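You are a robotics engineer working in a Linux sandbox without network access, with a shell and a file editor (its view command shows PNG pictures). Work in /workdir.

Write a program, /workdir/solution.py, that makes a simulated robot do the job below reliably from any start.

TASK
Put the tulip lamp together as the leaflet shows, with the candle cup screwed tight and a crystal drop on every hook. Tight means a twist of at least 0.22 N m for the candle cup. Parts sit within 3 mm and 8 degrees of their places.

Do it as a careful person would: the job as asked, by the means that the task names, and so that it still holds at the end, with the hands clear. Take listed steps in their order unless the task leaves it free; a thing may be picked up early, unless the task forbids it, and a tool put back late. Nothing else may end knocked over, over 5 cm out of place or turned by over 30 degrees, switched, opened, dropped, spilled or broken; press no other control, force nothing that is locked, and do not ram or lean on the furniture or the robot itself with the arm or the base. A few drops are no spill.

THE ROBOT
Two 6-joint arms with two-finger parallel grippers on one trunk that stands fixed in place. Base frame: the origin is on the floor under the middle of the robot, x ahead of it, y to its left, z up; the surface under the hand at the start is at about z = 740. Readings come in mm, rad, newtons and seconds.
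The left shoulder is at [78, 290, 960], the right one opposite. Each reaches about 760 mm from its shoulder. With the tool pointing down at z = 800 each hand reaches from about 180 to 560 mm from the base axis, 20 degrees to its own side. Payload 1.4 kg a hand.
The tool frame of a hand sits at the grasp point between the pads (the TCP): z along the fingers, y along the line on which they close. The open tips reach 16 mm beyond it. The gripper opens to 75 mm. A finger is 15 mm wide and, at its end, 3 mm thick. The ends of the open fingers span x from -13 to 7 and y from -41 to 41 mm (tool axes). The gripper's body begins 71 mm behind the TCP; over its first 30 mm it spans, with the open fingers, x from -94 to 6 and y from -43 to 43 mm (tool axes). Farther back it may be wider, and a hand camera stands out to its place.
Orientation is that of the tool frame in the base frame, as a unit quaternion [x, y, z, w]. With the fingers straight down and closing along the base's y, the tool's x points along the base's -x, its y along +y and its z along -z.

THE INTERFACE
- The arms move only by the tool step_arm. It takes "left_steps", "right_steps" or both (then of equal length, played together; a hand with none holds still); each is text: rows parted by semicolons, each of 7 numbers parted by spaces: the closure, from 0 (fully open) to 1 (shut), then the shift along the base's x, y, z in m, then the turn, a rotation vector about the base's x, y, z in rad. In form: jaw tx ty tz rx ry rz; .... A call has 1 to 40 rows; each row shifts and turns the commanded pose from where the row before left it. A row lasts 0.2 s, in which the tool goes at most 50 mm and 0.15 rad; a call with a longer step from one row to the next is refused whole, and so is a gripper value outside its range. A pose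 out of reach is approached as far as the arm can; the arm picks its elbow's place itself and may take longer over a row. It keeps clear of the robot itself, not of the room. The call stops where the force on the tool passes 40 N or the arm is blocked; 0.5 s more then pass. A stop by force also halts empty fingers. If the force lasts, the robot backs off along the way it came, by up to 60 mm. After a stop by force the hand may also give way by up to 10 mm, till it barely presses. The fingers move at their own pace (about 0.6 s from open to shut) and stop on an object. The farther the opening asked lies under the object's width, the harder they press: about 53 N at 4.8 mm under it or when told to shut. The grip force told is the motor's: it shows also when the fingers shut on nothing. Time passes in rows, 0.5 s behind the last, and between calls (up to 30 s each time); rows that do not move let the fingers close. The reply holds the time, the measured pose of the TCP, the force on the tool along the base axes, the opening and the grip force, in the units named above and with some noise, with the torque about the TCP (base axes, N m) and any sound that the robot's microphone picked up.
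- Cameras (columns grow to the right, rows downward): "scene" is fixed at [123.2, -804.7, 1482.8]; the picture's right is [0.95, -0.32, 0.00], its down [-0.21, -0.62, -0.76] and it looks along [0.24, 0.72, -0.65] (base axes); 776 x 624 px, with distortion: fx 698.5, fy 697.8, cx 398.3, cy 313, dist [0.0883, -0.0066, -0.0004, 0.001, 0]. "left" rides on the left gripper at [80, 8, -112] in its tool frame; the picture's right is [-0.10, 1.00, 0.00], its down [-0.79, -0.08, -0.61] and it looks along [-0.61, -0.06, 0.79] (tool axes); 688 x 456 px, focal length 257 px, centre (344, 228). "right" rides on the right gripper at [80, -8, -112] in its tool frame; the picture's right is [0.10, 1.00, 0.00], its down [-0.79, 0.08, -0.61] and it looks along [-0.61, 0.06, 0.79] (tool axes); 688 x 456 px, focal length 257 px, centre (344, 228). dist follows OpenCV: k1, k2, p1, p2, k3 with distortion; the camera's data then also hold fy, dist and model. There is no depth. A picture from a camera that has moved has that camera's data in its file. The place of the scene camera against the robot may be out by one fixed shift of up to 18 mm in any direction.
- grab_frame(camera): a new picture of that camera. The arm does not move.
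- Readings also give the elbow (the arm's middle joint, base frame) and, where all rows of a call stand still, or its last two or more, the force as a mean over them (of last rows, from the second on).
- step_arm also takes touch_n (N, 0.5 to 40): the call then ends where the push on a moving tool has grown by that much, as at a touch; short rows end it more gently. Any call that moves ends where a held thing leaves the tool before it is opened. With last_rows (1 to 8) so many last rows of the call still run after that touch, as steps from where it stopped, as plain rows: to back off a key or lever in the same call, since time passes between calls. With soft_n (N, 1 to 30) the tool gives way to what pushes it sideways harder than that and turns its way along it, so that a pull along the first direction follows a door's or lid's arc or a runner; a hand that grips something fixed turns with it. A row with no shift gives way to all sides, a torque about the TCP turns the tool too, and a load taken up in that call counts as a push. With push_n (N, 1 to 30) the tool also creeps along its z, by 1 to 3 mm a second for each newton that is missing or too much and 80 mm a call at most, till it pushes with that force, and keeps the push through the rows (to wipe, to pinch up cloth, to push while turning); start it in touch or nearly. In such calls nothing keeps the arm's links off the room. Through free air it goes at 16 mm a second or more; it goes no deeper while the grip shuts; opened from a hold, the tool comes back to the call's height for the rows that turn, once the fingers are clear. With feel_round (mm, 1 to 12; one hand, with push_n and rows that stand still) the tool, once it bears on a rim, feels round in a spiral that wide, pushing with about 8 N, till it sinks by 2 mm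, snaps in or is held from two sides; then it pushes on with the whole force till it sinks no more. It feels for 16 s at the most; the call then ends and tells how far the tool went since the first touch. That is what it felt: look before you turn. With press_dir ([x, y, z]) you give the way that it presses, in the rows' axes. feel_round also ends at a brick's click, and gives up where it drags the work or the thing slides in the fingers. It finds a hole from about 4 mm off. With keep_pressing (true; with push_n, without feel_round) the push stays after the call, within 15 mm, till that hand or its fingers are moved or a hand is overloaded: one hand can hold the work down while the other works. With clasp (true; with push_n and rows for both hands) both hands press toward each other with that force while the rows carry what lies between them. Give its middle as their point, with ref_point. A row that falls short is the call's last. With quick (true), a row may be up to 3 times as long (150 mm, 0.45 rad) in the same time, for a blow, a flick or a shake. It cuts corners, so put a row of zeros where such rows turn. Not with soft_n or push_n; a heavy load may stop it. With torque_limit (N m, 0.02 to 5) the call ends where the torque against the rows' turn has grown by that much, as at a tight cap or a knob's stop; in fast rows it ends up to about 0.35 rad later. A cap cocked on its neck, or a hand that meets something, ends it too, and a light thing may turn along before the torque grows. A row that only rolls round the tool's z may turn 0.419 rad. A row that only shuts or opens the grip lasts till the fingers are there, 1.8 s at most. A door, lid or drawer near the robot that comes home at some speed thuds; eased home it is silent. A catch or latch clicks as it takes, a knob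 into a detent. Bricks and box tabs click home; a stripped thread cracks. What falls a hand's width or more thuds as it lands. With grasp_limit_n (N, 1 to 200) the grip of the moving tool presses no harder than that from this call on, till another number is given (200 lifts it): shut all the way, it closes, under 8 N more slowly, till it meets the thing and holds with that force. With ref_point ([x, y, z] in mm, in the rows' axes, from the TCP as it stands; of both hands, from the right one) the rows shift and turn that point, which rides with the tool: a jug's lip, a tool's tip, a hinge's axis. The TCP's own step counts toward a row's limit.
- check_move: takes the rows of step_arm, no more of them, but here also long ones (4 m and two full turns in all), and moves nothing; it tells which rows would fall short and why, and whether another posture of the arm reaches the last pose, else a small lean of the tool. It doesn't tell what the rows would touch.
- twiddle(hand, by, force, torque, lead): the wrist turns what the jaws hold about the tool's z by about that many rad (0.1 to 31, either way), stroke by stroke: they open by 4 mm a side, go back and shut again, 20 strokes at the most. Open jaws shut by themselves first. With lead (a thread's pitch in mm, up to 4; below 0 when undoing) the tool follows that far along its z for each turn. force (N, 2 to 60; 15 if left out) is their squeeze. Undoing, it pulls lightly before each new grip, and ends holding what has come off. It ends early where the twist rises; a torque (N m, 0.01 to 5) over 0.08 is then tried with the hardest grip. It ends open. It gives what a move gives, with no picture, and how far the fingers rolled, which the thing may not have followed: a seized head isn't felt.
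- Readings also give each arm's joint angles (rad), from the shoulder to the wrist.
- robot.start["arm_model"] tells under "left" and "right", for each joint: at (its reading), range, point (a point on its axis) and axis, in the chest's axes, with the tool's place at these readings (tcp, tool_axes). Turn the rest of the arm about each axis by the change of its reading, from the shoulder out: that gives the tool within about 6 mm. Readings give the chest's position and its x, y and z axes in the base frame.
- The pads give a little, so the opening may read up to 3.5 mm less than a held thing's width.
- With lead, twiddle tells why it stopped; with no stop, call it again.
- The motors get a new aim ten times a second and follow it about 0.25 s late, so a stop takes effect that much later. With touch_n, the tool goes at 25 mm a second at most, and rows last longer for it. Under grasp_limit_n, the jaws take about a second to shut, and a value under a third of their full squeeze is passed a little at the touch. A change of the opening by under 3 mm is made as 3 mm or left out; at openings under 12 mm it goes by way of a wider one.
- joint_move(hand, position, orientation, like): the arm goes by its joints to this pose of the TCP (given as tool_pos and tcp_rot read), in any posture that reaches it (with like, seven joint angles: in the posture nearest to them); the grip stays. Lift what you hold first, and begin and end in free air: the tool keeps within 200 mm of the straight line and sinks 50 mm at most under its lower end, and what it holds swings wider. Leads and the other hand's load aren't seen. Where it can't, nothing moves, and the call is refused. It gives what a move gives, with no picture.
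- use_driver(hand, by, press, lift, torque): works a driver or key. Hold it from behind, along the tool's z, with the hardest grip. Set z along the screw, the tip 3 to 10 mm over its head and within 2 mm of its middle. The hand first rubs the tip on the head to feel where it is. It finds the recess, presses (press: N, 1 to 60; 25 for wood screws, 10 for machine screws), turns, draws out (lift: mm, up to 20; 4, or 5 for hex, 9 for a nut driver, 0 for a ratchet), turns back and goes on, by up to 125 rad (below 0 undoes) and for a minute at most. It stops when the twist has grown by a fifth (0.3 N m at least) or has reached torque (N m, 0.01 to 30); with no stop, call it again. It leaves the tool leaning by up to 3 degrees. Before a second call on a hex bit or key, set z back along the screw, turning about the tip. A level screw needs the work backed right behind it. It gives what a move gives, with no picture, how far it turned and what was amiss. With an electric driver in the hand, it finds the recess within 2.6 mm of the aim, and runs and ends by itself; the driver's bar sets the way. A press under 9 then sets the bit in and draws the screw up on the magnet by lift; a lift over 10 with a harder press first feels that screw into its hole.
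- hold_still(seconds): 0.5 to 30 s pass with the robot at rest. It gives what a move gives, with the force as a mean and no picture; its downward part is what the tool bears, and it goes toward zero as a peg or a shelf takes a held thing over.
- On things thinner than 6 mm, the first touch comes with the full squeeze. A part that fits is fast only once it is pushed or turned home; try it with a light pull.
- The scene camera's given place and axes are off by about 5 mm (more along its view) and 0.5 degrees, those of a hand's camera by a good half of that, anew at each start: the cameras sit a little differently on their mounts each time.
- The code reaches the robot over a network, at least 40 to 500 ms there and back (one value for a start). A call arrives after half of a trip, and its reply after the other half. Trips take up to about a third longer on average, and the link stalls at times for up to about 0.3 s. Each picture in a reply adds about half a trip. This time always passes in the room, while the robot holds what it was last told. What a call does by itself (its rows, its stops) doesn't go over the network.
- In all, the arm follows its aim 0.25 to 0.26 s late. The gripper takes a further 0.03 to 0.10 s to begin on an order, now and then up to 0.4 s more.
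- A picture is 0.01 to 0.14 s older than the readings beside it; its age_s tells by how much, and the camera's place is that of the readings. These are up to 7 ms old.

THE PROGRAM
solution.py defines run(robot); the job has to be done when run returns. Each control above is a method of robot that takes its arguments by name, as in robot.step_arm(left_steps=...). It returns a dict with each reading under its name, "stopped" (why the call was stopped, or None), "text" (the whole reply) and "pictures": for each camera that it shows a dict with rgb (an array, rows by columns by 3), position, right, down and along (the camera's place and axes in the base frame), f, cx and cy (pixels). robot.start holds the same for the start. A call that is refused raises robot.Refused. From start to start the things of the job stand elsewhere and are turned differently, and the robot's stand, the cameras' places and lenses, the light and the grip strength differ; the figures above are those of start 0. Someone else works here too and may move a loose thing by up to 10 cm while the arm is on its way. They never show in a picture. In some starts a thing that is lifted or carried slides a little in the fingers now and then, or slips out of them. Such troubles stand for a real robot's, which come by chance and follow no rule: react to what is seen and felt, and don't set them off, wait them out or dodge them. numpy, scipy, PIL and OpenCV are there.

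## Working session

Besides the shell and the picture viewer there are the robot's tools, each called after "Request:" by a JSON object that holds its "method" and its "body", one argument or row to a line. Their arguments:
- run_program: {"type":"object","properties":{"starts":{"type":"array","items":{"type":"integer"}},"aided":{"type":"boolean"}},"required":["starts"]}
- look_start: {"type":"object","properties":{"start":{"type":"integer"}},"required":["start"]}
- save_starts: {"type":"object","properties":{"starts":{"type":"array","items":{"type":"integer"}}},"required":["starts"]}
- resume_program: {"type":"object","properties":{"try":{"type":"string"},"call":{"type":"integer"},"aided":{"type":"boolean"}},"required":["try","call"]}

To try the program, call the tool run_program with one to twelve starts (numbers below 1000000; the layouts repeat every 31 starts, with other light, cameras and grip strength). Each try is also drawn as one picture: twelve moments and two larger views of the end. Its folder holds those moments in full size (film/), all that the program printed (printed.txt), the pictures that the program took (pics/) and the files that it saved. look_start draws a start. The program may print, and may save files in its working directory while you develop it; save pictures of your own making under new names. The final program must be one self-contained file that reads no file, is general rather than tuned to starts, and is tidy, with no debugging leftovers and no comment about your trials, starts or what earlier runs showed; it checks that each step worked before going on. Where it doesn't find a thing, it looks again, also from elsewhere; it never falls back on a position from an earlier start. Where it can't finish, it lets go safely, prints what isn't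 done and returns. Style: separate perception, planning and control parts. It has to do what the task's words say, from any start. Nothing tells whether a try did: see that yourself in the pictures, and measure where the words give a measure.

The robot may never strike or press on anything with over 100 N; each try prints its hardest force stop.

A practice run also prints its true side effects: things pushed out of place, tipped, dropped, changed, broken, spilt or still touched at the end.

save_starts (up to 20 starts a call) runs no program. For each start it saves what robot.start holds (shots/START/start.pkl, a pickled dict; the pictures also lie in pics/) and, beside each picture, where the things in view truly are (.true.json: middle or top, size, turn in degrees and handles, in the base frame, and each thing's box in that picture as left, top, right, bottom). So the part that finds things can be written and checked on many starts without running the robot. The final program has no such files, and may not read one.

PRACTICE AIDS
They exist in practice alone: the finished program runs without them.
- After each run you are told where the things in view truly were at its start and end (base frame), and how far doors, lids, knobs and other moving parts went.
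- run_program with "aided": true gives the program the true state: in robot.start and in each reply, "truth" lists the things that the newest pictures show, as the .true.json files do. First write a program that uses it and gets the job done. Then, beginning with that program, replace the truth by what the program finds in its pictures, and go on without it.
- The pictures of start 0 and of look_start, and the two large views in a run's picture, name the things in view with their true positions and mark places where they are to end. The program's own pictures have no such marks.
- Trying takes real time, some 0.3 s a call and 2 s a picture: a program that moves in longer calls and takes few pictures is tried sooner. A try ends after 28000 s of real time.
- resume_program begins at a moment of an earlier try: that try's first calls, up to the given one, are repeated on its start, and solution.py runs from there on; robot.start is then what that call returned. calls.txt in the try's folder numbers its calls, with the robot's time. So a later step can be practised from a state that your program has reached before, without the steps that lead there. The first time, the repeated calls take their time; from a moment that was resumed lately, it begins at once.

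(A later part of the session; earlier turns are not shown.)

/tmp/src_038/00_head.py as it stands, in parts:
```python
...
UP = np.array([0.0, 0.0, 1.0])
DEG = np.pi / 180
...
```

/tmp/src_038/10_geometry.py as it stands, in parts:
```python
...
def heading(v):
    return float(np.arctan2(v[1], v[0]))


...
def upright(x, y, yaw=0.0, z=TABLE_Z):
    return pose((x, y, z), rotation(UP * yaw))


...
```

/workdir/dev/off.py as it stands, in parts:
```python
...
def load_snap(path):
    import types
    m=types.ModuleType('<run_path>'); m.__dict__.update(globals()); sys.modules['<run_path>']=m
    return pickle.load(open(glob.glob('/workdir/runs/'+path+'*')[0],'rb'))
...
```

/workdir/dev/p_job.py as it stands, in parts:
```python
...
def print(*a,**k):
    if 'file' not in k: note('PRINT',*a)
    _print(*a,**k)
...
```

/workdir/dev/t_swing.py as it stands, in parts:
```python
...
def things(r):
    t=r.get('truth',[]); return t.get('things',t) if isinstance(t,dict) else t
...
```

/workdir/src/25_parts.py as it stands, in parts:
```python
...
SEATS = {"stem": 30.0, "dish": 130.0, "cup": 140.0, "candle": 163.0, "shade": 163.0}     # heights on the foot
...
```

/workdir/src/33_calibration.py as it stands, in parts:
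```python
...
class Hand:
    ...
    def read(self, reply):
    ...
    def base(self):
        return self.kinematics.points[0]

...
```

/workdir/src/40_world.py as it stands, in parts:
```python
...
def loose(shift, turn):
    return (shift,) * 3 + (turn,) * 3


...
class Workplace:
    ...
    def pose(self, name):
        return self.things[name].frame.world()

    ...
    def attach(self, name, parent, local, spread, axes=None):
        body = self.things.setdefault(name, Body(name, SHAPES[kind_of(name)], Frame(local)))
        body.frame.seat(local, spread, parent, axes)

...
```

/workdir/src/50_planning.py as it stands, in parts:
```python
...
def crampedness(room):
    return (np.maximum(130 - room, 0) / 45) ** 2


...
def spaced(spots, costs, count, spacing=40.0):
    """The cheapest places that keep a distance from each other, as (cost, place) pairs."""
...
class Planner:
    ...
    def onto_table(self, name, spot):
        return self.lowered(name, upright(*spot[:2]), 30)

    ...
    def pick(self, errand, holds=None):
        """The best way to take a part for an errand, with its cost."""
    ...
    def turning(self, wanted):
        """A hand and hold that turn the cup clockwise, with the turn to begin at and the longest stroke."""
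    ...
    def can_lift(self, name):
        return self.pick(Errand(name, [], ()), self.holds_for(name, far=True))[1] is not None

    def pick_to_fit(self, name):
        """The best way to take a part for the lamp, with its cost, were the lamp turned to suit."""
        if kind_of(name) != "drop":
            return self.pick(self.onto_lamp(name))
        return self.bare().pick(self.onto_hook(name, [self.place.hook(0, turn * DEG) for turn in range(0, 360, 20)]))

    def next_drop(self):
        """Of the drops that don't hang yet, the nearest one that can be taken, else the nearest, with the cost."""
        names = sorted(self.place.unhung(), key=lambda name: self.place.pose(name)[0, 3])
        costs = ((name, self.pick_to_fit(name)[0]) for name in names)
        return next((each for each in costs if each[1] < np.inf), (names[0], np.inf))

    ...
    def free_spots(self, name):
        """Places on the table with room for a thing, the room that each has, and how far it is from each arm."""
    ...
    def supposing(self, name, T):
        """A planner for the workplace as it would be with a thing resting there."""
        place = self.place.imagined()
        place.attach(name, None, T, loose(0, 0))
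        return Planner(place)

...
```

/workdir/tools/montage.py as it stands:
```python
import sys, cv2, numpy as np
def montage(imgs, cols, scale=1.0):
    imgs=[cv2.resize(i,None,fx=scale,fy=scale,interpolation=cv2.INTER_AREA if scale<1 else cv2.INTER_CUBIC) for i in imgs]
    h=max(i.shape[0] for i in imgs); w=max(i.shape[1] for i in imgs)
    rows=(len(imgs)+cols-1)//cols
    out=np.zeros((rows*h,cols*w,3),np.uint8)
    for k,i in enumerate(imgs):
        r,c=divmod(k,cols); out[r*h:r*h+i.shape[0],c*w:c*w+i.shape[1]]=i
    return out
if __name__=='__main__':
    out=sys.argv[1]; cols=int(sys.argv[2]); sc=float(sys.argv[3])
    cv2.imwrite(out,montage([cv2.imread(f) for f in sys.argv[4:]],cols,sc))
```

```bash
cd /workdir && cat tools/lg; tools/lg 046_start240 400 | cut -c1-220 | head -150
```

```text
#!/bin/bash
# lg run tail [extra grep -v patterns]
r=$1; n=$2; shift 2; a=(); for p in "$@"; do a+=(-e "$p"); done
grep -v -e nudge -e jaws -e " search " -e '^    [ ~^]*[~^]' -e 'in g$' -e 'try: r=f' "${a[@]}" /workdir/runs/$r*/log.txt | sed "s/| drop . eye r5[78].*//; s/ bias.*F\[/ F[/" | tail -$n | cut -c1-${W:-190}
   0     0s    1c survey
   2     3s    1c  park L
   3     8s    1c   follow L miss[-0.6  0.7 -0.2] q[-2 -2  3 -1  1 -7] F[1 1 1] 
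   4     8s    1c  park R
   5    11s    1c   follow R miss[-1.4  0.8  0.8] q[ 3 -6  2  4  1 -3] F[0 0 0] 
   6    11s    1c  views_from [..4]
   6    11s    1c   park R
   7    15s    1c   follow L miss[2.2 0.6 0.5] q[ -8   8 -10   3  -4   0] F[-2  0  0] 
   9    18s    1c   follow L miss[-1.5 -0.9 -0.2] q[ 3 -4  5  1  2 -3] F[0 0 1] 
  11    21s    1c   follow L miss[-0.5 -1.4  0.7] q[ 4 -7  4 -3  1  8] F[ 2 -1  1] 
  13    25s    1c   follow L miss[ 0.7  2.  -0.1] q[ -6   5  -4  -1   0 -10] F[-1  1 -1] 
  14    25s    1c   park L
  15    28s    1c   follow R miss[ 1.7 -1.2  0.2] q[-5  3 -4  1  2 -5] F[-1 -1 -2] 
  17    32s    1c   follow R miss[ 0.1  0.6 -1.4] q[ 0  1  5 -4 -4  2] F[1 1 0] 
  19    35s    1c   follow R miss[ 0.2 -1.4 -0.8] q[-3 -3  7 -8  3  0] F[0 0 2] 
  21    38s    2c   follow R miss[ 1.2 -0.  -0.2] q[ 3  1  0 -4  1  1] F[0 1 0] 
  23    38s   23c set_foot
  23    38s   27c  turning ('left', 'tilt 0 start 440 stroke 210')
  23    38s   43c  turning ('right', 'tilt 15 start 495 stroke 210')
  23    38s   60c  turning ('right', 'tilt 0 start 490 stroke 210')
  23    38s   79c  turning ('right', 'tilt 0 start 500 stroke 210')
  23    38s   98c  turning ('left', 'tilt 0 start 460 stroke 210')
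  23    38s  107c  turning ('right', 'tilt 15 start 470 stroke 150')
  23    38s  124c  turning ('left', 'tilt 0 start 490 stroke 210')
  23    38s  132c  turning ('right', 'tilt 15 start 470 stroke 170')
  23    38s  148c  turning ('left', 'tilt 0 start 470 stroke 210')
  23    38s  156c  turning ('left', 'tilt 0 start 485 stroke 210')
  23    38s  160c  pick_up foot
  23    38s  161c   approach foot Pick(right,tilt30,az0) [..1]
  25    75s  161c    follow R miss[ 1.2 -0.2 -0.4] q[-2  7 -7  5 -2 -4] F[-1 -1 -1] 
  26    75s  161c    look R fo:70/362 di:78/159 ra:71/226 ho:91/40
  27    78s  161c    follow R miss[0.  0.7 0.5] q[ 1  0 -3  2  0  1] F[ 1  0 -1] 
  28    78s  161c    look R fo:70/429 di:78/175 ra:78/178 ho:89/48
  29    80s  161c    follow R miss[0.9 1.1 2.2] q[ 2 -1 -8  7  3  3] F[-1 -2 -1] 
  30    82s  161c    trim R 0.81
  32    86s  162c   follow R miss[-1.7  0.  -0.4] q[ 1  2 -6 15 -1  1] F[ 0  0 -6] 
  33    86s  162c   look R fo:76/407 sh:48/171 di:73/174 ra:81/154 ho:74/49 | foot[0. 0. 0.] lean0.0 TRUE c[0. 0.] z30.0 t0 ft0
  33    86s  162c  set_down foot R
  34    91s  162c   follow R miss[ -1.2  -6.8 -10.6] q[-4  7 14 13 -5 -6] F[ 0  1 -6] 
  35    91s  162c   look R fo:84/407 sh:61/226 cu:87/154 | foot[0. 0. 0.] lean0.0 TRUE c[0. 0.] z35.0 t2 ft2
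  36    94s  162c   follow R miss[-2.5  0.8 -2.4] q[ 3  4  1  0 -3  6] F[-1  0 -6] 
  37    96s  162c   follow R miss[-0.8 -3.6 -5.1] q[ 0  9 -6 21  6  3] F[ 0  1 -5] 
  37    96s  162c   let_go R None [..6]
  40   102s  162c    follow R miss[0.4 3.8 5.1] q[  3  -1 -12  -3   1   0] F[1 1 0] 
  41   102s  163c   look R fo:79/373 sh:58/220 cu:82/188
  41   102s  163c fit stem
  41   102s  163c  bring stem
  41   102s  163c   make_handy stem
  41   102s  164c   pick_up stem
  41   102s  164c    approach stem Pick(left,tilt40,az0) [..1]
  42   106s  164c     park R [..18]
  43   112s  165c      follow R miss[0.8 2.3 1.7] q[  8 -14   4  -5  -2  10] F[0 0 0] 
  44   117s  166c     follow L miss[ 2.  -0.1 -1.8] q[-4 10 -9  3 -2  3] F[ 0  0 -1] 
  45   117s  166c     look L ra:77/354 st:76/159
  46   120s  166c     follow L miss[-2.1 -1.  -1. ] q[ 4  4 -3  4 -1  5] F[-1  0  0] 
  47   120s  166c     look L ra:71/282 st:86/176
  48   123s  166c     follow L miss[-1.9 -0.7 -0.1] q[ 1  0  2 -3 -7  5] F[0 1 0] 
  49   124s  166c     trim L 0.45
  51   128s  166c    follow L miss[ 2.  -3.8  7.1] q[  0 -11  -2 -11  -2  -1] F[ 0  0 -2] 
  52   128s  167c    look L ra:79/502 st:81/162 | stem[ -22.1 -300.8   25.2] lean0.4 TRUE c[ -23. -301.] z24.0 t1 ft0
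  53   134s  167c   follow L miss[-0.9 -1.9  1.1] q[ 5 -8  5 -5 -4  0] F[-1  0 -3] 
  53   134s  167c   watch L [..4] Way0.0
  54   141s  169c    follow R miss[ 0.   0.2 -0.8] q[ 3  2  0 -1  7 -4] F[1 0 0] 
  54   141s  169c  enter stem L -2.09
  56   141s  169c   look LR fo:70/325 sh:65/204 ra:83/310 st:84/221 cu:78/152 ho:94/42 | stem[  0.7   3.  169.1] lean1.7 TRUE c[2. 2.] z169.0 t2 ft0
  57   145s  169c   follow L miss[-1.   0.4 -1.2] q[-3 -2  6 -1 -4  0] F[ 1  1 -2] 
  59   145s  170c   look LR fo:76/318 sh:69/208 ra:77/303 st:81/222 cu:78/154 ho:88/41 | stem[  1.1   0.7 159.1] lean0.3 TRUE c[1. 0.] z160.0 t1 ft0
  62   150s  170c   trim L 0.30
  63   153s  170c   follow L miss[-0.2  0.1 -0.3] q[ 0  3 -3  4  0 -1] F[-1  0  0] 
  65   153s  170c   look LR fo:78/373 sh:64/206 ra:78/214 st:82/224 cu:77/154 ho:92/41 | stem[ -1.7   0.9 144. ] lean3.1 TRUE c[ 1. -1.] z144.0 t3 ft0
  66   160s  170c  follow L miss[ 0.2  0.1 -0.9] q[ -3   4   4 -10  -4   3] F[-1  2  3] 
  66   160s  170c  let_go L foot [..6]
  69   165s  170c   follow L miss[-1.7  1.8 -1.7] q[-1  3 -2 14  6 -6] F[ 0 -1  0] 
  71   165s  171c  look LR fo:77/694 sh:65/179 st:73/255 cu:80/253 ho:96/29 | stem[ 0.4 -0.  28. ] lean0.3 TRUE c[1. 0.] z30.0 t0 ft0
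  71   165s  171c fit dish
  71   165s  171c  bring dish
  71   165s  171c   make_handy dish
  71   165s  172c   pick_up dish
  71   165s  174c    approach dish Pick(left,tilt10,az0) [..1]
  72   171s  174c     park R [..18]
  73   176s  174c      follow R miss[ 1.7 -1.4 -1.2] q[ -4  -2   5 -14  -3  -6] F[ 0 -1  0] 
  74   180s  175c     follow L miss[-2.7  3.2 -2.9] q[-1  2  9  2  5  6] F[0 0 1] 
  75   180s  176c     look L fo:70/230 sh:55/228 di:83/276 ra:75/390 st:10/29 ho:92/89 | stem[ 0.4 -0.1 28. ] lean0.3 TRUE c[1. 0.] z30.0 t0 ft0
  76   184s  176c     follow L miss[-1.   1.6 -2.2] q[-1  6 -1  5  3  4] F[-1  1  1] 
  77   184s  176c     look L fo:86/241 sh:54/184 di:82/298 ra:77/473 ho:92/87 | stem[ 0.4 -0.1 28. ] lean0.3 TRUE c[1. 0.] z30.0 t0 ft0
  78   187s  176c     follow L miss[ 1.   1.  -2.4] q[ -2   4   5 -12   4   0] F[-1  1  2] 
  78   187s  176c     trim L 1.29
  80   190s  176c    follow L miss[0.4 0.4 3.1] q[-1 -9  2  3  1  0] F[ 0  0 -1] 
  81   190s  177c    look L fo:82/234 sh:58/219 di:77/290 ra:77/500 st:11/13 ho:80/103 | dish[  51.4 -126.9   28.8] lean1.6 TRUE c[  52. -127.] z28.0 t0 ft0
  82   197s  177c   follow L miss[-1.5  1.6  0.6] q[ 1 -6  3  5  7  1] F[ 1  0 -1] 
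  82   197s  177c   watch L [..4] Way0.0
  83   203s  178c    follow R miss[ 0.2  0.7 -2.3] q[  0   8   6 -16  -3  -1] F[1 0 0] 
  83   203s  178c  enter dish L 0.35
  85   203s  179c   look LR fo:58/424 sh:52/202 di:73/451 ra:84/447 ho:76/148 | dish[  2.1  -1.8 169.1] lean1.4 TRUE c[ 2. -2.] z167.0 t2 ft0
  86   206s  179c   follow L miss[-1.3  1.2 -0.6] q[ 1 -2  5  1  4 -3] F[ 1 -1 -1] 
  88   206s  180c   look LR fo:56/411 sh:52/208 di:73/458 ra:82/446 ho:83/147 | dish[  1.7  -0.8 159.4] lean0.1 TRUE c[ 2. -1.] z159.0 t1 ft0
  88   206s  180c   trim L 0.06
  89   210s  180c   follow L miss[-0.4  0.1 -0.5] q[ 1  4 -2  3  1 -1] F[-1  1 -2] 
  91   210s  180c   look LR fo:55/375 sh:48/218 di:72/458 ra:81/444 ho:83/147 | dish[ -1.5   0.7 144.3] lean3.3 TRUE c[-1.  0.] z140.0 t3 ft0
  92   214s  180c  follow L miss[ 0.8  0.  -2.3] q[ -2   1   9 -15   0   0] F[ 3 -1  2] 
  92   214s  180c  let_go L foot [..6]
  95   219s  180c   follow L miss[ 0.8 -0.8  1.6] q[ 1  2 -8  6  0  3] F[0 0 0] 
  97   219s  181c  look LR fo:67/800 sh:53/243 di:76/471 ra:82/447 ho:92/132 | stem[ 0.4 -0.  28. ] lean0.2 TRUE c[1. 0.] z30.0 t0 ft0
  97   219s  181c fit cup
  97   219s  181c  bring cup
  97   219s  181c   make_handy cup
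  97   219s  185c    !! make_handy the cup is out of reach
  97   219s  185c   !! bring the cup is out of reach
  97   219s  185c  !! fit the cup is out of reach
  97   219s  185c PRINT Trouble: the cup is out of reach
  97   219s  185c recover cup
  97   219s  185c  back_out
  99   227s  185c  seek cup
 100   232s  186c   follow L miss[-1.5  0.6 -1.3] q[-2  6 -1  5  3 -5] F[-2  0  0] 
 101   236s  186c   follow R miss[-0.7  2.5 -0.2] q[ 3  6 -6 -2 -2 -2] F[-1 -1  0] 
 104   236s  189c   relocate cup True [201. 214. 740.]
 104   236s  190c  seek foot
 105   245s  191c   follow L miss[1.  0.3 0.6] q[ 0 -3  1 -5  3  6] F[0 1 0] 
 106   248s  192c   follow R miss[-1.2  0.3  1.5] q[ 2 -2 -5  9 -1  1] F[-1  0 -2] 
 109   248s  194c   relocate foot True [308. 185. 740.]
 109   248s  195c fit cup
 109   248s  195c  bring cup
 109   248s  195c   make_handy cup
 109   248s  199c    !! make_handy the cup is out of reach
 109   248s  199c   !! bring the cup is out of reach
 109   248s  199c  !! fit the cup is out of reach
 109   248s  199c PRINT Trouble: the cup is out of reach
 109   248s  199c recover cup
 109   248s  199c  back_out
 111   259s  199c  seek cup
 112   263s  200c   follow L miss[-1.3 -1.5 -1. ] q[ 2 -1  5  0 -2 -2] F[0 1 0] 
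 113   266s  200c   follow R miss[-1.9 -3.9 -2.1] q[ 1 -3  6 13  6  7] F[0 0 1] 
 116   266s  203c   relocate cup True [200. 214. 740.]
 116   266s  204c  seek foot
 117   275s  205c   follow L miss[-0.9 -0.3  0.9] q[ 0  3 -7 12 -1  5] F[ 1  0 -1] 
 118   278s  205c   follow R miss[-0.4  0.7  1.2] q[ 1  0 -6  7 -1 -1] F[ 0 -1  0] 
 121   278s  208c   relocate foot True [308. 185. 740.]
 121   278s  209c fit cup
 121   278s  209c  bring cup
 121   278s  209c   make_handy cup
 121   278s  213c    !! make_handy the cup is out of reach
 121   278s  213c   !! bring the cup is out of reach
 121   278s  213c  !! fit the cup is out of reach
 121   278s  213c PRINT Trouble: the cup is out of reach
 121   278s  213c recover cup
 121   278s  213c  back_out
 123   289s  213c  seek cup
 124   293s  214c   follow L miss[ 2.4  1.1 -0. ] q[-1  4 -2 -8 -1 -6] F[ 0 -1  0] 
 125   296s  214c   follow R miss[-2.1 -3.5 -2.2] q[ 3 -2  5 13  6  3] F[0 1 0] 
 128   296s  217c   relocate cup True [200. 214. 740.]
```

```bash
cd /workdir && cat dev/replay.py && grep -n "def " dev/off.py && cat mk.sh build.sh && cat src/40_world.py
```

```text
"replay.py RUN call...: replays a run with its own code; saves (Assembly, last views) after these calls to /tmp/st_RUN_call.pkl"
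import sys,os,glob,pickle,types,cv2,tempfile
run=glob.glob('/workdir/runs/'+sys.argv[1]+'*')[0]; stops=sorted(map(int,sys.argv[2:]))
o={}; exec(open('/workdir/dev/off.py').read(),o); C={n:(name,r) for n,name,_,r in o['load_calls'](run)}
os.chdir(tempfile.mkdtemp()); G={'__name__':'<run_path>'}; exec(compile(open('/workdir/solution.py' if os.environ.get('NEW') else run+'/solution.py').read(),'solution.py','exec'),G)
snaps=sorted((int(f.split('_')[-1][:-4]),f) for f in glob.glob(run+'/snap_*.pkl')); snaps=[x for x in snaps if x[0]<stops[0]]
n0=snaps[-1][0] if snaps else min(C)
if snaps: G['RESUME']=snaps[-1][1].split('/runs/')[1]
STATE={}; VIEWS=[]
class Done(BaseException): pass
class R:
    class Refused(Exception): pass
    n=n0; start=o['with_rgb'](run,0,C[n0][1])
    def __getattr__(s,name):
        def call(**k):
            R.n+=1; assert C[R.n][0]==name,(R.n,name,C[R.n][0]); return o['with_rgb'](run,0,C[R.n][1])
        return call
def dump():
    A=STATE['A']; G['_mod'](); r=A.place.robot; A.place.robot=A.motion.robot=None
    pickle.dump((A,VIEWS[-12:]),open('/tmp/st_%s_%d.pkl'%(sys.argv[1],R.n),'wb')); A.place.robot=A.motion.robot=r
    stops.pop(0)
    if not stops: raise Done
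def view(self,*a,f=G['Workplace'].view,**k):
    v=f(self,*a,**k); VIEWS.append(v); del VIEWS[:-12]
    if R.n>=stops[0]: dump()
    return v
G['Workplace'].view=view
def steps(self,f=G['Assembly'].steps): STATE['A']=self; return f(self)
G['Assembly'].steps=steps; G['snapshot']=lambda *a:None; G['_print']=lambda *a,**k:print(*a,**k) if 'file' in k else None
if 'DROP_P' in G:
    import ast,re
    log=open(run+'/log.txt').read(); plan=ast.literal_eval(re.search(r'FALL PLAN (.*)',log).group(1))
    for m in re.finditer(r'^ *(\d+).*LETTING FALL (\w+)',log,re.M):
        if int(m.group(1))<n0: plan[m.group(2)].pop(0)
    G['_FALLS'].update(plan)
if os.environ.get('PATCH'): exec(open('/workdir/'+os.environ['PATCH']).read(),G)
try: G['run'](R()); print('ended at',R.n,open('log.txt').read()[-20000:])
except Done: print(open('log.txt').read() if os.environ.get('NEW') else 'saved')
8:def truth_of(s):
17:def draw(view,fit=None,bodies=None,z=3,crop=None,flip=True,gain=1.4):
31:def tool_of(r,h): return pose(r[h+'_tool_pos'],Rotation.from_quat(r[h+'_tcp_rot']).as_matrix())
32:def load_calls(run):
43:def with_rgb(run,n,reply):
46:def survey_views(run):
60:    def __init__(s,run):
62:def replay_survey(run,upto=999):
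72:def gauge_errors(W,s):
78:def load_snap(path):
82:def load_state(run,n):
#!/bin/bash
# [STOP=step] mk.sh [snapshot path under runs/]: dev build
cd /workdir; echo "RESUME='$1'; STOP=${STOP:-99}" > dev/resume.py; ./build.sh dev/harness.py dev/trace.py dev/p_job.py dev/resume.py $EXTRA
#!/bin/bash
# build.sh [dev files...]: concatenates the sources (and optional dev code) into solution.py
cd /workdir
python3 - "$@" <<'P'
import sys,glob
parts=[open(f).read().strip('\n') for f in sorted(glob.glob('src/*.py'))+sys.argv[1:]]
open('solution.py','w').write('\n\n\n'.join(parts)+'\n')
P
python3 -m py_compile solution.py && rm -rf __pycache__ && wc -l solution.py
# ======================================================================
# Perception: the state of the workplace
# ======================================================================

def standing(shift, turn=0.0):
    """The spread of a thing that stands on the table."""
    return (shift, shift, 0, 0, 0, turn)


def lying(shift):
    """The spread of a thing that lies on the table, in axes that stand under it."""
    return (shift, shift, 1.5, 0.06, 0.06, 0.2)


def loose(shift, turn):
    return (shift,) * 3 + (turn,) * 3


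def rest_tilts(name):
    """The tilts at which a thing can rest on the table."""
    return [0] * (name in LOOKS) + FALLEN.get(kind_of(name), [])


def best_supported(fits):
    """The best of some (pose, support) pairs."""
    return max(fits, key=lambda fit: fit[1].weight(), default=(None, Support(0, 0)))


def convincing(name, T, support):
    """Whether a thing that was searched for is really there. The many edges of a drop often meet others by chance."""
    if kind_of(name) == "drop":
        return support.found > 0.45 * support.total + 15
    return support.found >= 15 and support.share() > (0.4 if rest_tilt(name, T) else 0.33)


def at_hook(hook, attitude, eye=HOOK[1] - (0, EYE_PLAY)):
    """The pose of a drop whose eye is at this (r, z) in a hook's frame."""
    return hook @ pose((eye[0], 0, eye[1]), attitude) @ pose(-EYE_HEIGHT * UP)


def frozen(item):
    """A copy of a body or view that no fit moves."""
    item = copy(item)
    item.frame = Frame(item.frame.world())
    if isinstance(item, View):
        item.screens = [frozen(screen) for screen in item.screens]
    else:
        item.fitted = False
    return item


class Workplace:
    """Keeps one consistent estimate of the arms, the cameras and the things."""

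    LANDMARKS = ("foot", "dish", "stem", "cup", "shade", "candle")
    DRIFT = 0.03                # the share of its prior spread that each unknown regains per look

    def __init__(self, robot):
        self.robot = robot
        self.hands = [Hand(name, robot.start) for name in HANDS]
        self.scene_camera = Frame(camera_pose(robot.start["pictures"]["scene"]), loose(12, 0.012))
        self.belief = Belief()
        self.things = {}
        self.table = None
        self.failed_approaches = []     # hands and poses at which they got no hold

    def other(self, hand):
        return self.hands[1 - self.hands.index(hand)]

    def pose(self, name):
        return self.things[name].frame.world()

    def carried_by(self, name):
        """The names of the things that rest on this one."""
        return [body.name for body in self.things.values() if body.frame.parent is self.things[name].frame]

    def family(self, name):
        """The names of a thing and of all that it bears."""
        names = [name]
        for each in names:
            names += self.carried_by(each) if each in self.things else []
        return names

    def holder(self, name):
        return next((hand for hand in self.hands if hand.held and hand.held.name == name), None)

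    def hook(self, number, turn=0.0):
        """A hook's pose, which lies on the dish's axis with x along the hook."""
        return self.pose("dish") @ upright(0, 0, number * 60 * DEG + turn, 0)

    def hook_near(self, drop):
        return round(heading(apply(inverse(self.pose("dish")) @ drop, EYE_HEIGHT * UP)) / DEG / 60) % 6

    def is_threaded(self, name):
        """Whether a hook passes through a drop's eye."""
        T = self.pose(name)
        r, side, z = apply(inverse(self.hook(self.hook_near(T))) @ T, EYE_HEIGHT * UP)
        return r < HOOK[2, 0] - 2 and np.hypot(side, z - np.interp(r, *HOOK.T)) < EYE_PLAY + 2

    def unhung(self):
        return [name for name in self.things if kind_of(name) == "drop" and name not in self.carried_by("dish")]

    def free_hooks(self, but_for=None):
        return sorted(set(range(6)) - {self.hook_near(self.pose(name)) for name in self.carried_by("dish") if name != but_for})

    def free_holes(self, but_for=None):
        taken = [self.things[name].frame.local()[:3, 3] for name in self.carried_by("rack") if name != but_for]
        return [pose(hole) for hole in RACK_HOLES if all(np.linalg.norm(each - hole) > 20 for each in taken)]

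    def imagined(self):
        """A copy in which things can be moved about at will."""
        place, frames = copy(self), {body.frame: copy(body.frame) for body in self.things.values()}
        for frame in frames.values():
            frame.parent = frames.get(frame.parent, frame.parent)
        place.things = {name: Body(name, body.shape, frames[body.frame]) for name, body in self.things.items()}
        return place

    # ---- what rests on what

    def stand(self, name, T, doubt=25.0):
        """Enter a thing as standing or lying on the table about there."""
        if rest_tilt(name, T):
            self.attach(name, None, T, lying(doubt), pose(apply(T, SHAPES[kind_of(name)].middle)))
        else:
            spread = standing(doubt, 0.2 if name in ("dish", "rack", "leaflet", "block", "foot") else 0)
            self.attach(name, None, upright(T[0, 3], T[1, 3], heading(T[:, 0])), spread)

    def attach(self, name, parent, local, spread, axes=None):
        body = self.things.setdefault(name, Body(name, SHAPES[kind_of(name)], Frame(local)))
        body.frame.seat(local, spread, parent, axes)

    def hang(self, name, number, turn):
        """Enter a drop as hanging on a hook."""
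        local = at_hook(upright(0, 0, number * 60 * DEG, 0), rotation(UP * turn))
        self.attach(name, self.things["dish"].frame, local, (2, 2, 2, 0.05, 0.05, 0.2))

    def loosen(self, name, spread, axes=None):
        """Allow for a thing having shifted on what carries it."""
        frame = self.things[name].frame
        frame.seat(frame.local(), spread, frame.parent, axes)

    def unsettle(self):
        """Allow for held things sliding in the fingers, and for fallen ones rolling."""
        for name, body in self.things.items():
            if self.holder(name):
                swings = (0.008,) * 3 if kind_of(name) == "drop" else (0.015, 0.04, 0.015)
                self.loosen(name, (1.5, 0.4, 1.5) + swings, np.eye(4))
            elif body.frame.parent is None and rest_tilt(name, self.pose(name)):
                self.stand(name, self.pose(name), 4.0)

    # ---- pictures

    def view(self, hand=None, picture=None):
        """A picture from a hand's camera, or from the scene camera, with what may hide things in it."""
        camera = hand.name if hand else "scene"
        picture = picture or self.robot.grab_frame(camera=camera)["pictures"][camera]
        view = View(picture, hand.calibration.camera_frame(hand.frame.parent) if hand else self.scene_camera)
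        view.screens = [Body("trunk", shape, Frame(T), fitted=False) for shape, T in TRUNK_SCREENS]
        for each in self.hands:
            view.screens += each.screens() + ([] if each is hand else each.link_screens())
        return view

    def _commit(self, fit):
        lasting = [self.scene_camera.unknowns] + [body.frame.unknowns for body in self.things.values()]
        fit.commit(lasting + [unknowns for hand in self.hands for unknowns in hand.calibration.lasting()])
        self.belief.covariance += self.DRIFT ** 2 * np.eye(len(self.belief.covariance))
        for hand in self.hands:
            hand.calibration.narrow_ranges()

    def gauge_camera(self, hand, view):
        """Learn how a hand's camera sits on its mount from the edges of the fingers."""
        view = copy(view)
        view.screens = []
        fingers = Body(hand.name, finger_borders(hand.opening), Frame(np.eye(4), loose(0.2, 0), view.frame.parent))
        self._commit(Fit([view], [fingers], self.belief).run((10, 6, 3, 2)))

    def hook_support(self, fit):
        """The support of what shows the dish's turn: its hooks and the drops on them."""
        dish, drops = ([body for body in fit.bodies if body.name in names] for names in (["dish"], self.family("dish")[1:]))
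        return Support(*np.add(fit.support(*dish, beyond=HOOK[0, 0] + 2), fit.support(*drops)))

    def refine(self, views, reaches=(9, 5, 3, 2)):
        """Fit everything to these views, but for things that aren't where they should be.

        Returns the support of each thing together with what it bears, and that of the hooks.
        """
        bodies = [copy(body) for body in self.things.values()]
        fit = Fit(views, bodies, self.belief).run(reaches)
        own, hooks = {body.name: fit.support(body) for body in bodies}, self.hook_support(fit)

        def whole(name):
            return Support(*np.sum([own[each] for each in self.family(name)], axis=0))
        astray = [each for name in own if whole(name).doubtful() for each in self.family(name)]
        if astray:
            fit.undo()
            for body in bodies:
                body.fitted = body.name not in astray
            fit = Fit(views, bodies, self.belief).run(reaches)
            own.update({body.name: fit.support(body) for body in bodies if body.fitted})
        self._commit(fit)
        return dict({name: whole(name) for name in own}, hooks=hooks)

    def best_pose(self, name, poses, spread, views, axes=None, by_hooks=False):
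        """Of the fits of a thing and what it bears that begin at these poses, the pose and support of the best."""
        views = [frozen(view) for view in views]
        others = [frozen(body) for body in self.things.values() if body.name not in self.family(name)]
        results = []
        for T in poses:
            frame = Frame(T, spread, axes=axes)
            bodies = [Body(name, SHAPES[kind_of(name)], frame)] + [
                Body(each, self.things[each].shape, Frame(inverse(self.pose(name)) @ self.pose(each), parent=frame))
                for each in self.family(name)[1:]]
            fit = Fit(views, bodies + others).run((14, 7, 3, 2))
            results.append((frame.world(), self.hook_support(fit) if by_hooks else fit.support(*bodies)))
        return best_supported(results)

    def best_turn(self, name, T, views):
        """The pose near this one, of the dish or of the lamp, at which the hooks show best, and their support."""
        poses = [T @ upright(0, 0, turn * DEG, 0) for turn in range(-25, 30, 10)]
        return self.best_pose(name, poses, standing(3, 0.1), views, by_hooks=True)

    # ---- finding things on the table

    def find(self, name, views, near, tilt, z=TABLE_Z):
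        """The likeliest pose of a thing that rests at this tilt, anywhere or near a place, with its support."""
        kind = kind_of(name)
        reach, spacing = (190, 5.0) if tilt and kind != "drop" else (130, 4.0)
        grid = (Grid((170, -660), (1060, 660), 6.0 if tilt else 8.0, z) if near is None
                else Grid(near[:2] - reach, near[:2] + reach, spacing, z))
        others = [body for body in self.things.values() if body.name not in self.family(name)]
        poses = [seen.pose for seen in find_on_table(views, kind, grid, self.table, others, 12, tilt)]
        if tilt and poses:
            spins = [upright(0, 0, spin * DEG, 0) for spin in ((0, 45, 90, 135) if kind == "drop" else (0,))]
            tries = [T @ upright(0, 0, turn, 0) @ resting(kind, tilt) @ spin for T in poses[:2] for turn in (0, np.pi) for spin in spins]
            return self.best_pose(name, tries, lying(25), views, poses[0])
        if name in self.things and name in ("foot", "rack"):
            old, period = heading(self.pose(name)[:, 0]), LOOKS[name].period
            poses = [upright(*T[:2, 3], old + (wrap(heading(T[:, 0]) - old, period) if period else 0)) for T in poses]
        if kind in ("leaflet", "block"):
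            return self.best_pose(name, [T @ upright(0, 0, turn, 0) for T in poses[:4] for turn in (0, -0.13, 0.13)],
                                  standing(25, 0.2), views)
        return self.best_pose(name, poses[:2], standing(25, 0.2), views)

    def search(self, name, views, near=None, tilts=(0,), rival=Support(0, 0)):
        """Look for a thing that rests on the table at one of these tilts, and enter it if it shows better than a rival."""
        levels = [TABLE_Z] + [TABLE_Z + RACK_HEIGHT] * (kind_of(name) == "drop")
        T, support = best_supported(self.find(name, views, near, tilt, z) for tilt in tilts for z in levels)
        if not convincing(name, T, support) or support.share() < rival.share() + 0.08:
            return False
        self.stand(name, self.best_turn(name, T, views)[0] if "dish" in self.family(name) else T, 8.0)
        return True

    def seats(self, name):
        """The poses, on each thing that can bear it, in which a part may be."""
        if kind_of(name) != "drop":
            turn = heading((inverse(self.pose("foot")) @ self.pose(name))[:, 0])
            return {"foot": [upright(0, 0, turn, z) for z in np.arange(SEATS[name], ENTRIES[name], 7)]} if name in SEATS else {}
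        holes = [hole @ rotated for hole in self.free_holes(name) for rotated in
                 [upright(0, 0, spin * DEG, 0) for spin in (0, 45, 90, 135)]
                 + [pose(R=rotation(0.22 * level(k * np.pi / 2))) for k in range(4)]]
        return {"rack": holes, "dish": [at_hook(upright(0, 0, k * 60 * DEG, 0), np.eye(3)) for k in self.free_hooks(name)]}

    def relocate(self, name, views, near=None):
        """Look for a thing wherever it may have got to, and enter it where it shows best."""
        rival = Support(0, 0)
        for parent, poses in self.seats(name).items():
            T, support = self.best_pose(name, [self.pose(parent) @ each for each in poses], (2, 2, 3, 0.1, 0.1, 0.3), views)
            if support.sure() and convincing(name, T, support) and support.weight() > rival.weight():
                self.attach(name, self.things[parent].frame, inverse(self.pose(parent)) @ T, loose(1.5, 0.03))
                rival = support
        return self.search(name, views, near, rest_tilts(name), rival) or rival.sure()

    def search_nearby(self, name, views, before):
        """Look for a thing that shows badly round its place; if there is no trace of it, it may have fallen over."""
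        T, gone = self.pose(name), before.total > 60 and before.share() < 0.12
        return self.search(name, views, T[:3, 3], rest_tilts(name) if gone else [rest_tilt(name, T)], before)

    def strays(self, support, wanted=None):
        """The things on the table that are missing from their places, or that bear a wanted thing which isn't seen well."""
        return [name for name, body in self.things.items() if body.frame.parent is None
                and (support[name].doubtful() or wanted in self.family(name) and not support[wanted].sure())]

    def search_turn(self, views, before):
        """If the lamp's hooks show badly, look for a turn at which they do far better, and enter it."""
        if "dish" not in self.family("foot") or before.total < 50 or before.share() > 0.45:
            return False
        T, support = self.best_turn("foot", self.pose("foot"), views)
        if support.found < 25 or support.share() < before.share() + 0.3:
            return False
        self.stand("foot", T, 2.0)
        return True

    def search_in_hand(self, hand, views, before):
        """Look for a held thing that may have slid or swung in the fingers."""
        name, tool = hand.held.name, hand.tool()
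        slips = [(0, 0, sink) for sink in range(0, 36, 7)] + [(0, 0.2, 2), (0, -0.2, 2), (0.13, 0, 0), (-0.13, 0, 0)]
        poses = [shifted(turned(self.pose(name), tool[:3, :3] @ (roll, swing, 0), tool[:3, 3]), -sink * UP)
                 for roll, swing, sink in slips]
        T, support = self.best_pose(name, poses, (4, 0.6, 4, 0.08, 0.15, 0.04), views, tool)
        if not support.sure(max(before.share() + 0.1, 0.4)) or support.found < before.found + 12:
            return False
        self.attach(name, hand.frame, inverse(tool) @ T, loose(1.0, 0.02))
        return True

    def _align(self, views):
        """Move the cameras till the sightings of each landmark fall on one place."""
        grid, matches = Grid((170, -660), (900, 660), 8.0), []
        for kind in self.LANDMARKS:
            sightings = find_on_table(views, kind, grid, self.table, self.things.values(), 45)
            if len(sightings) >= 2:
                self.stand(kind, sightings[0].pose)
                middle = np.tile(SHAPES[kind].middle * UP, (2, 1))
                matches += [Match(view, self.things[kind], middle, np.eye(2), view.project(apply(T, middle))[0],
                                  np.full(2, 0.15 * score ** 2)) for view, T, score in sightings]
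        fit = Fit(views, list(self.things.values()), self.belief)
        fit.matches = matches
        for scale in (20, 12, 8, 5, 3, 2, 2):
            fit.step(scale)
        return fit.run((7, 4, 2))

    def survey(self, views):
        """Find the things, and how the arms and cameras are off, from views all over the table."""
        self.things, self.table = {}, TableTop(views)
        aligned = self._align(views)
        self.things, self.table = {}, TableTop(views)
        for kind in LOOKS:
            self.search(kind, views)
        self.enter_drops()
        self._commit(Fit(views, list(self.things.values()), self.belief, aligned).run((5, 3, 2)))

    def enter_drops(self):
        if "rack" in self.things:
            for k, hole in enumerate(RACK_HOLES):
                self.attach(f"drop {k + 1}", self.things["rack"].frame, pose(hole), (0.7, 0.7, 0, 0.02, 0.02, 0.05))
```

```bash
cd /workdir && sed -n 76,95p dev/off.py && ls runs/046_start240 | head -30 && cat > dev/t_spot.py <<'E'
import sys,time
exec(open('/workdir/dev/off.py').read())
A=load_snap(sys.argv[1])
A=A[0] if isinstance(A,tuple) else A
P=A.planner; place=A.place
for n in place.things: print(n, place.pose(n)[:3,3].round(0), round(heading(place.pose(n)[:,0])/DEG))
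for h in place.hands: print(h.name, np.round(h.kinematics.ranges if hasattr(h.kinematics,'ranges') else 0,2).tolist())
spots, room, reaches = P.free_spots("foot")
near, far = np.sort(reaches, axis=0)
to_rack = reaches[np.argmin([np.linalg.norm(hand.base() - place.pose("rack")[:3, 3]) for hand in place.hands])]
costs = (np.maximum(near - 385, 0) / 50 + np.maximum(near - 480, 0) / 10 + np.maximum(300 - near, 0) / 40
         + np.maximum(far - 540, 0) / 50 + np.maximum(450 - to_rack, 0) / 15 + crampedness(room))
for c,spot in spaced(spots,costs,10):
    mv=P.pick(P.onto_table("foot", spot))[0]
    Q=P.supposing("foot", upright(*spot[:2])); pl=Q.place; out=[]
    for name in ("stem", "dish", "cup", "candle", "shade"):
        x=Q.pick_to_fit(name)[0]
        out.append(f"{name} {x:.1f}"+("" if x<np.inf else " lift=%d"%Q.can_lift(name)))
        pl.attach(name, pl.things["foot"].frame, pose(SEATS[name] * UP), loose(0, 0))
        if name=="cup": out.append(f"turn {Q.turning(210*DEG) is not None} drop {Q.next_drop()[1]:.1f}")
    print(spot.round(0), round(c,1), 'move',round(mv,1), *out, flush=True)
E
timeout 550 python3 dev/t_spot.py 046_start240/snap_s1_
```

```text
    f=lambda p:R@(p-A[good].mean(0))+B[good].mean(0)
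    return {k:(np.linalg.norm(f(W.pose(k)[:2,3])-T[k][:2,3]),(heading(W.pose(k)[:,0])+th-heading(T[k][:,0]))/DEG) for k in T if k in W.things},B[good].mean(0)-A[good].mean(0),th/DEG
def load_snap(path):
    import types
    m=types.ModuleType('<run_path>'); m.__dict__.update(globals()); sys.modules['<run_path>']=m
    return pickle.load(open(glob.glob('/workdir/runs/'+path+'*')[0],'rb'))
def load_state(run,n):
    import types
    m=types.ModuleType('<run_path>'); m.__dict__.update(globals()); sys.modules['<run_path>']=m
    return pickle.load(open(f'/tmp/st_{run}_{n}.pkl','rb'))
calls.pkl
calls.txt
film
film.png
log.txt
overlays.pkl
pics
printed.txt
snap_s1_23.pkl
snap_s2_41.pkl
snap_s3_71.pkl
snap_s4_97.pkl
solution.py
foot [ 406. -110.  740.] -134
shade [525. 162. 740.] -105
dish [362.  57. 740.] -96
rack [ 417. -313.  740.] 8
leaflet [ 631. -382.  740.] -1
stem [ 290. -121.  740.] 102
cup [202. 214. 740.] -88
block [345. 288. 740.] 90
candle [ 208. -119.  740.] -84
drop 1 [ 392. -387.  745.] 10
drop 2 [ 383. -318.  745.] 8
drop 3 [ 373. -249.  745.] 7
drop 4 [ 462. -377.  745.] 9
drop 5 [ 452. -308.  745.] 9
drop 6 [ 443. -239.  745.] 8
left 0
right 0
[305. 180. 740.] 2.0 move 0.8 stem 1.1 dish 1.1 cup inf lift=0 turn True drop 5.8 candle 3.2 shade 1.3
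[455. -75. 740.] 2.2 move 0.6 stem 0.8 dish 1.3 cup inf lift=1 turn True drop 5.8 candle 3.2 shade 1.5
[ 425. -105.  740.] 3.5 move 0.6 stem 0.8 dish 1.2 cup inf lift=1 turn True drop 6.5 candle 3.9 shade 1.5
[410. -60. 740.] 4.1 move 0.8 stem 0.7 dish 1.3 cup inf lift=1 turn True drop 6.4 candle inf lift=0 shade 1.5
[455. 270. 740.] 4.6 move 0.8 stem 0.7 dish 1.1 cup 8.0 turn True drop 6.0 candle 3.1 shade 1.1
[485. -45. 740.] 4.8 move 0.6 stem 0.8 dish 1.4 cup inf lift=1 turn True drop 5.7 candle 3.2 shade 1.6
[335. 420. 740.] 5.0 move 0.7 stem 1.0 dish 1.1 cup 7.7 turn True drop 6.7 candle 3.2 shade 1.2
[500. -90. 740.] 5.0 move 0.7 stem 1.0 dish 1.4 cup inf lift=1 turn True drop 5.7 candle 3.2 shade 1.6
[470. 315. 740.] 5.1 move 0.7 stem 0.7 dish 1.2 cup 8.1 turn True drop 6.4 candle 3.1 shade 1.1
[380. 420. 740.] 5.4 move 0.7 stem 0.7 dish 1.1 cup 7.8 turn True drop 7.5 candle 3.2 shade 1.1
```

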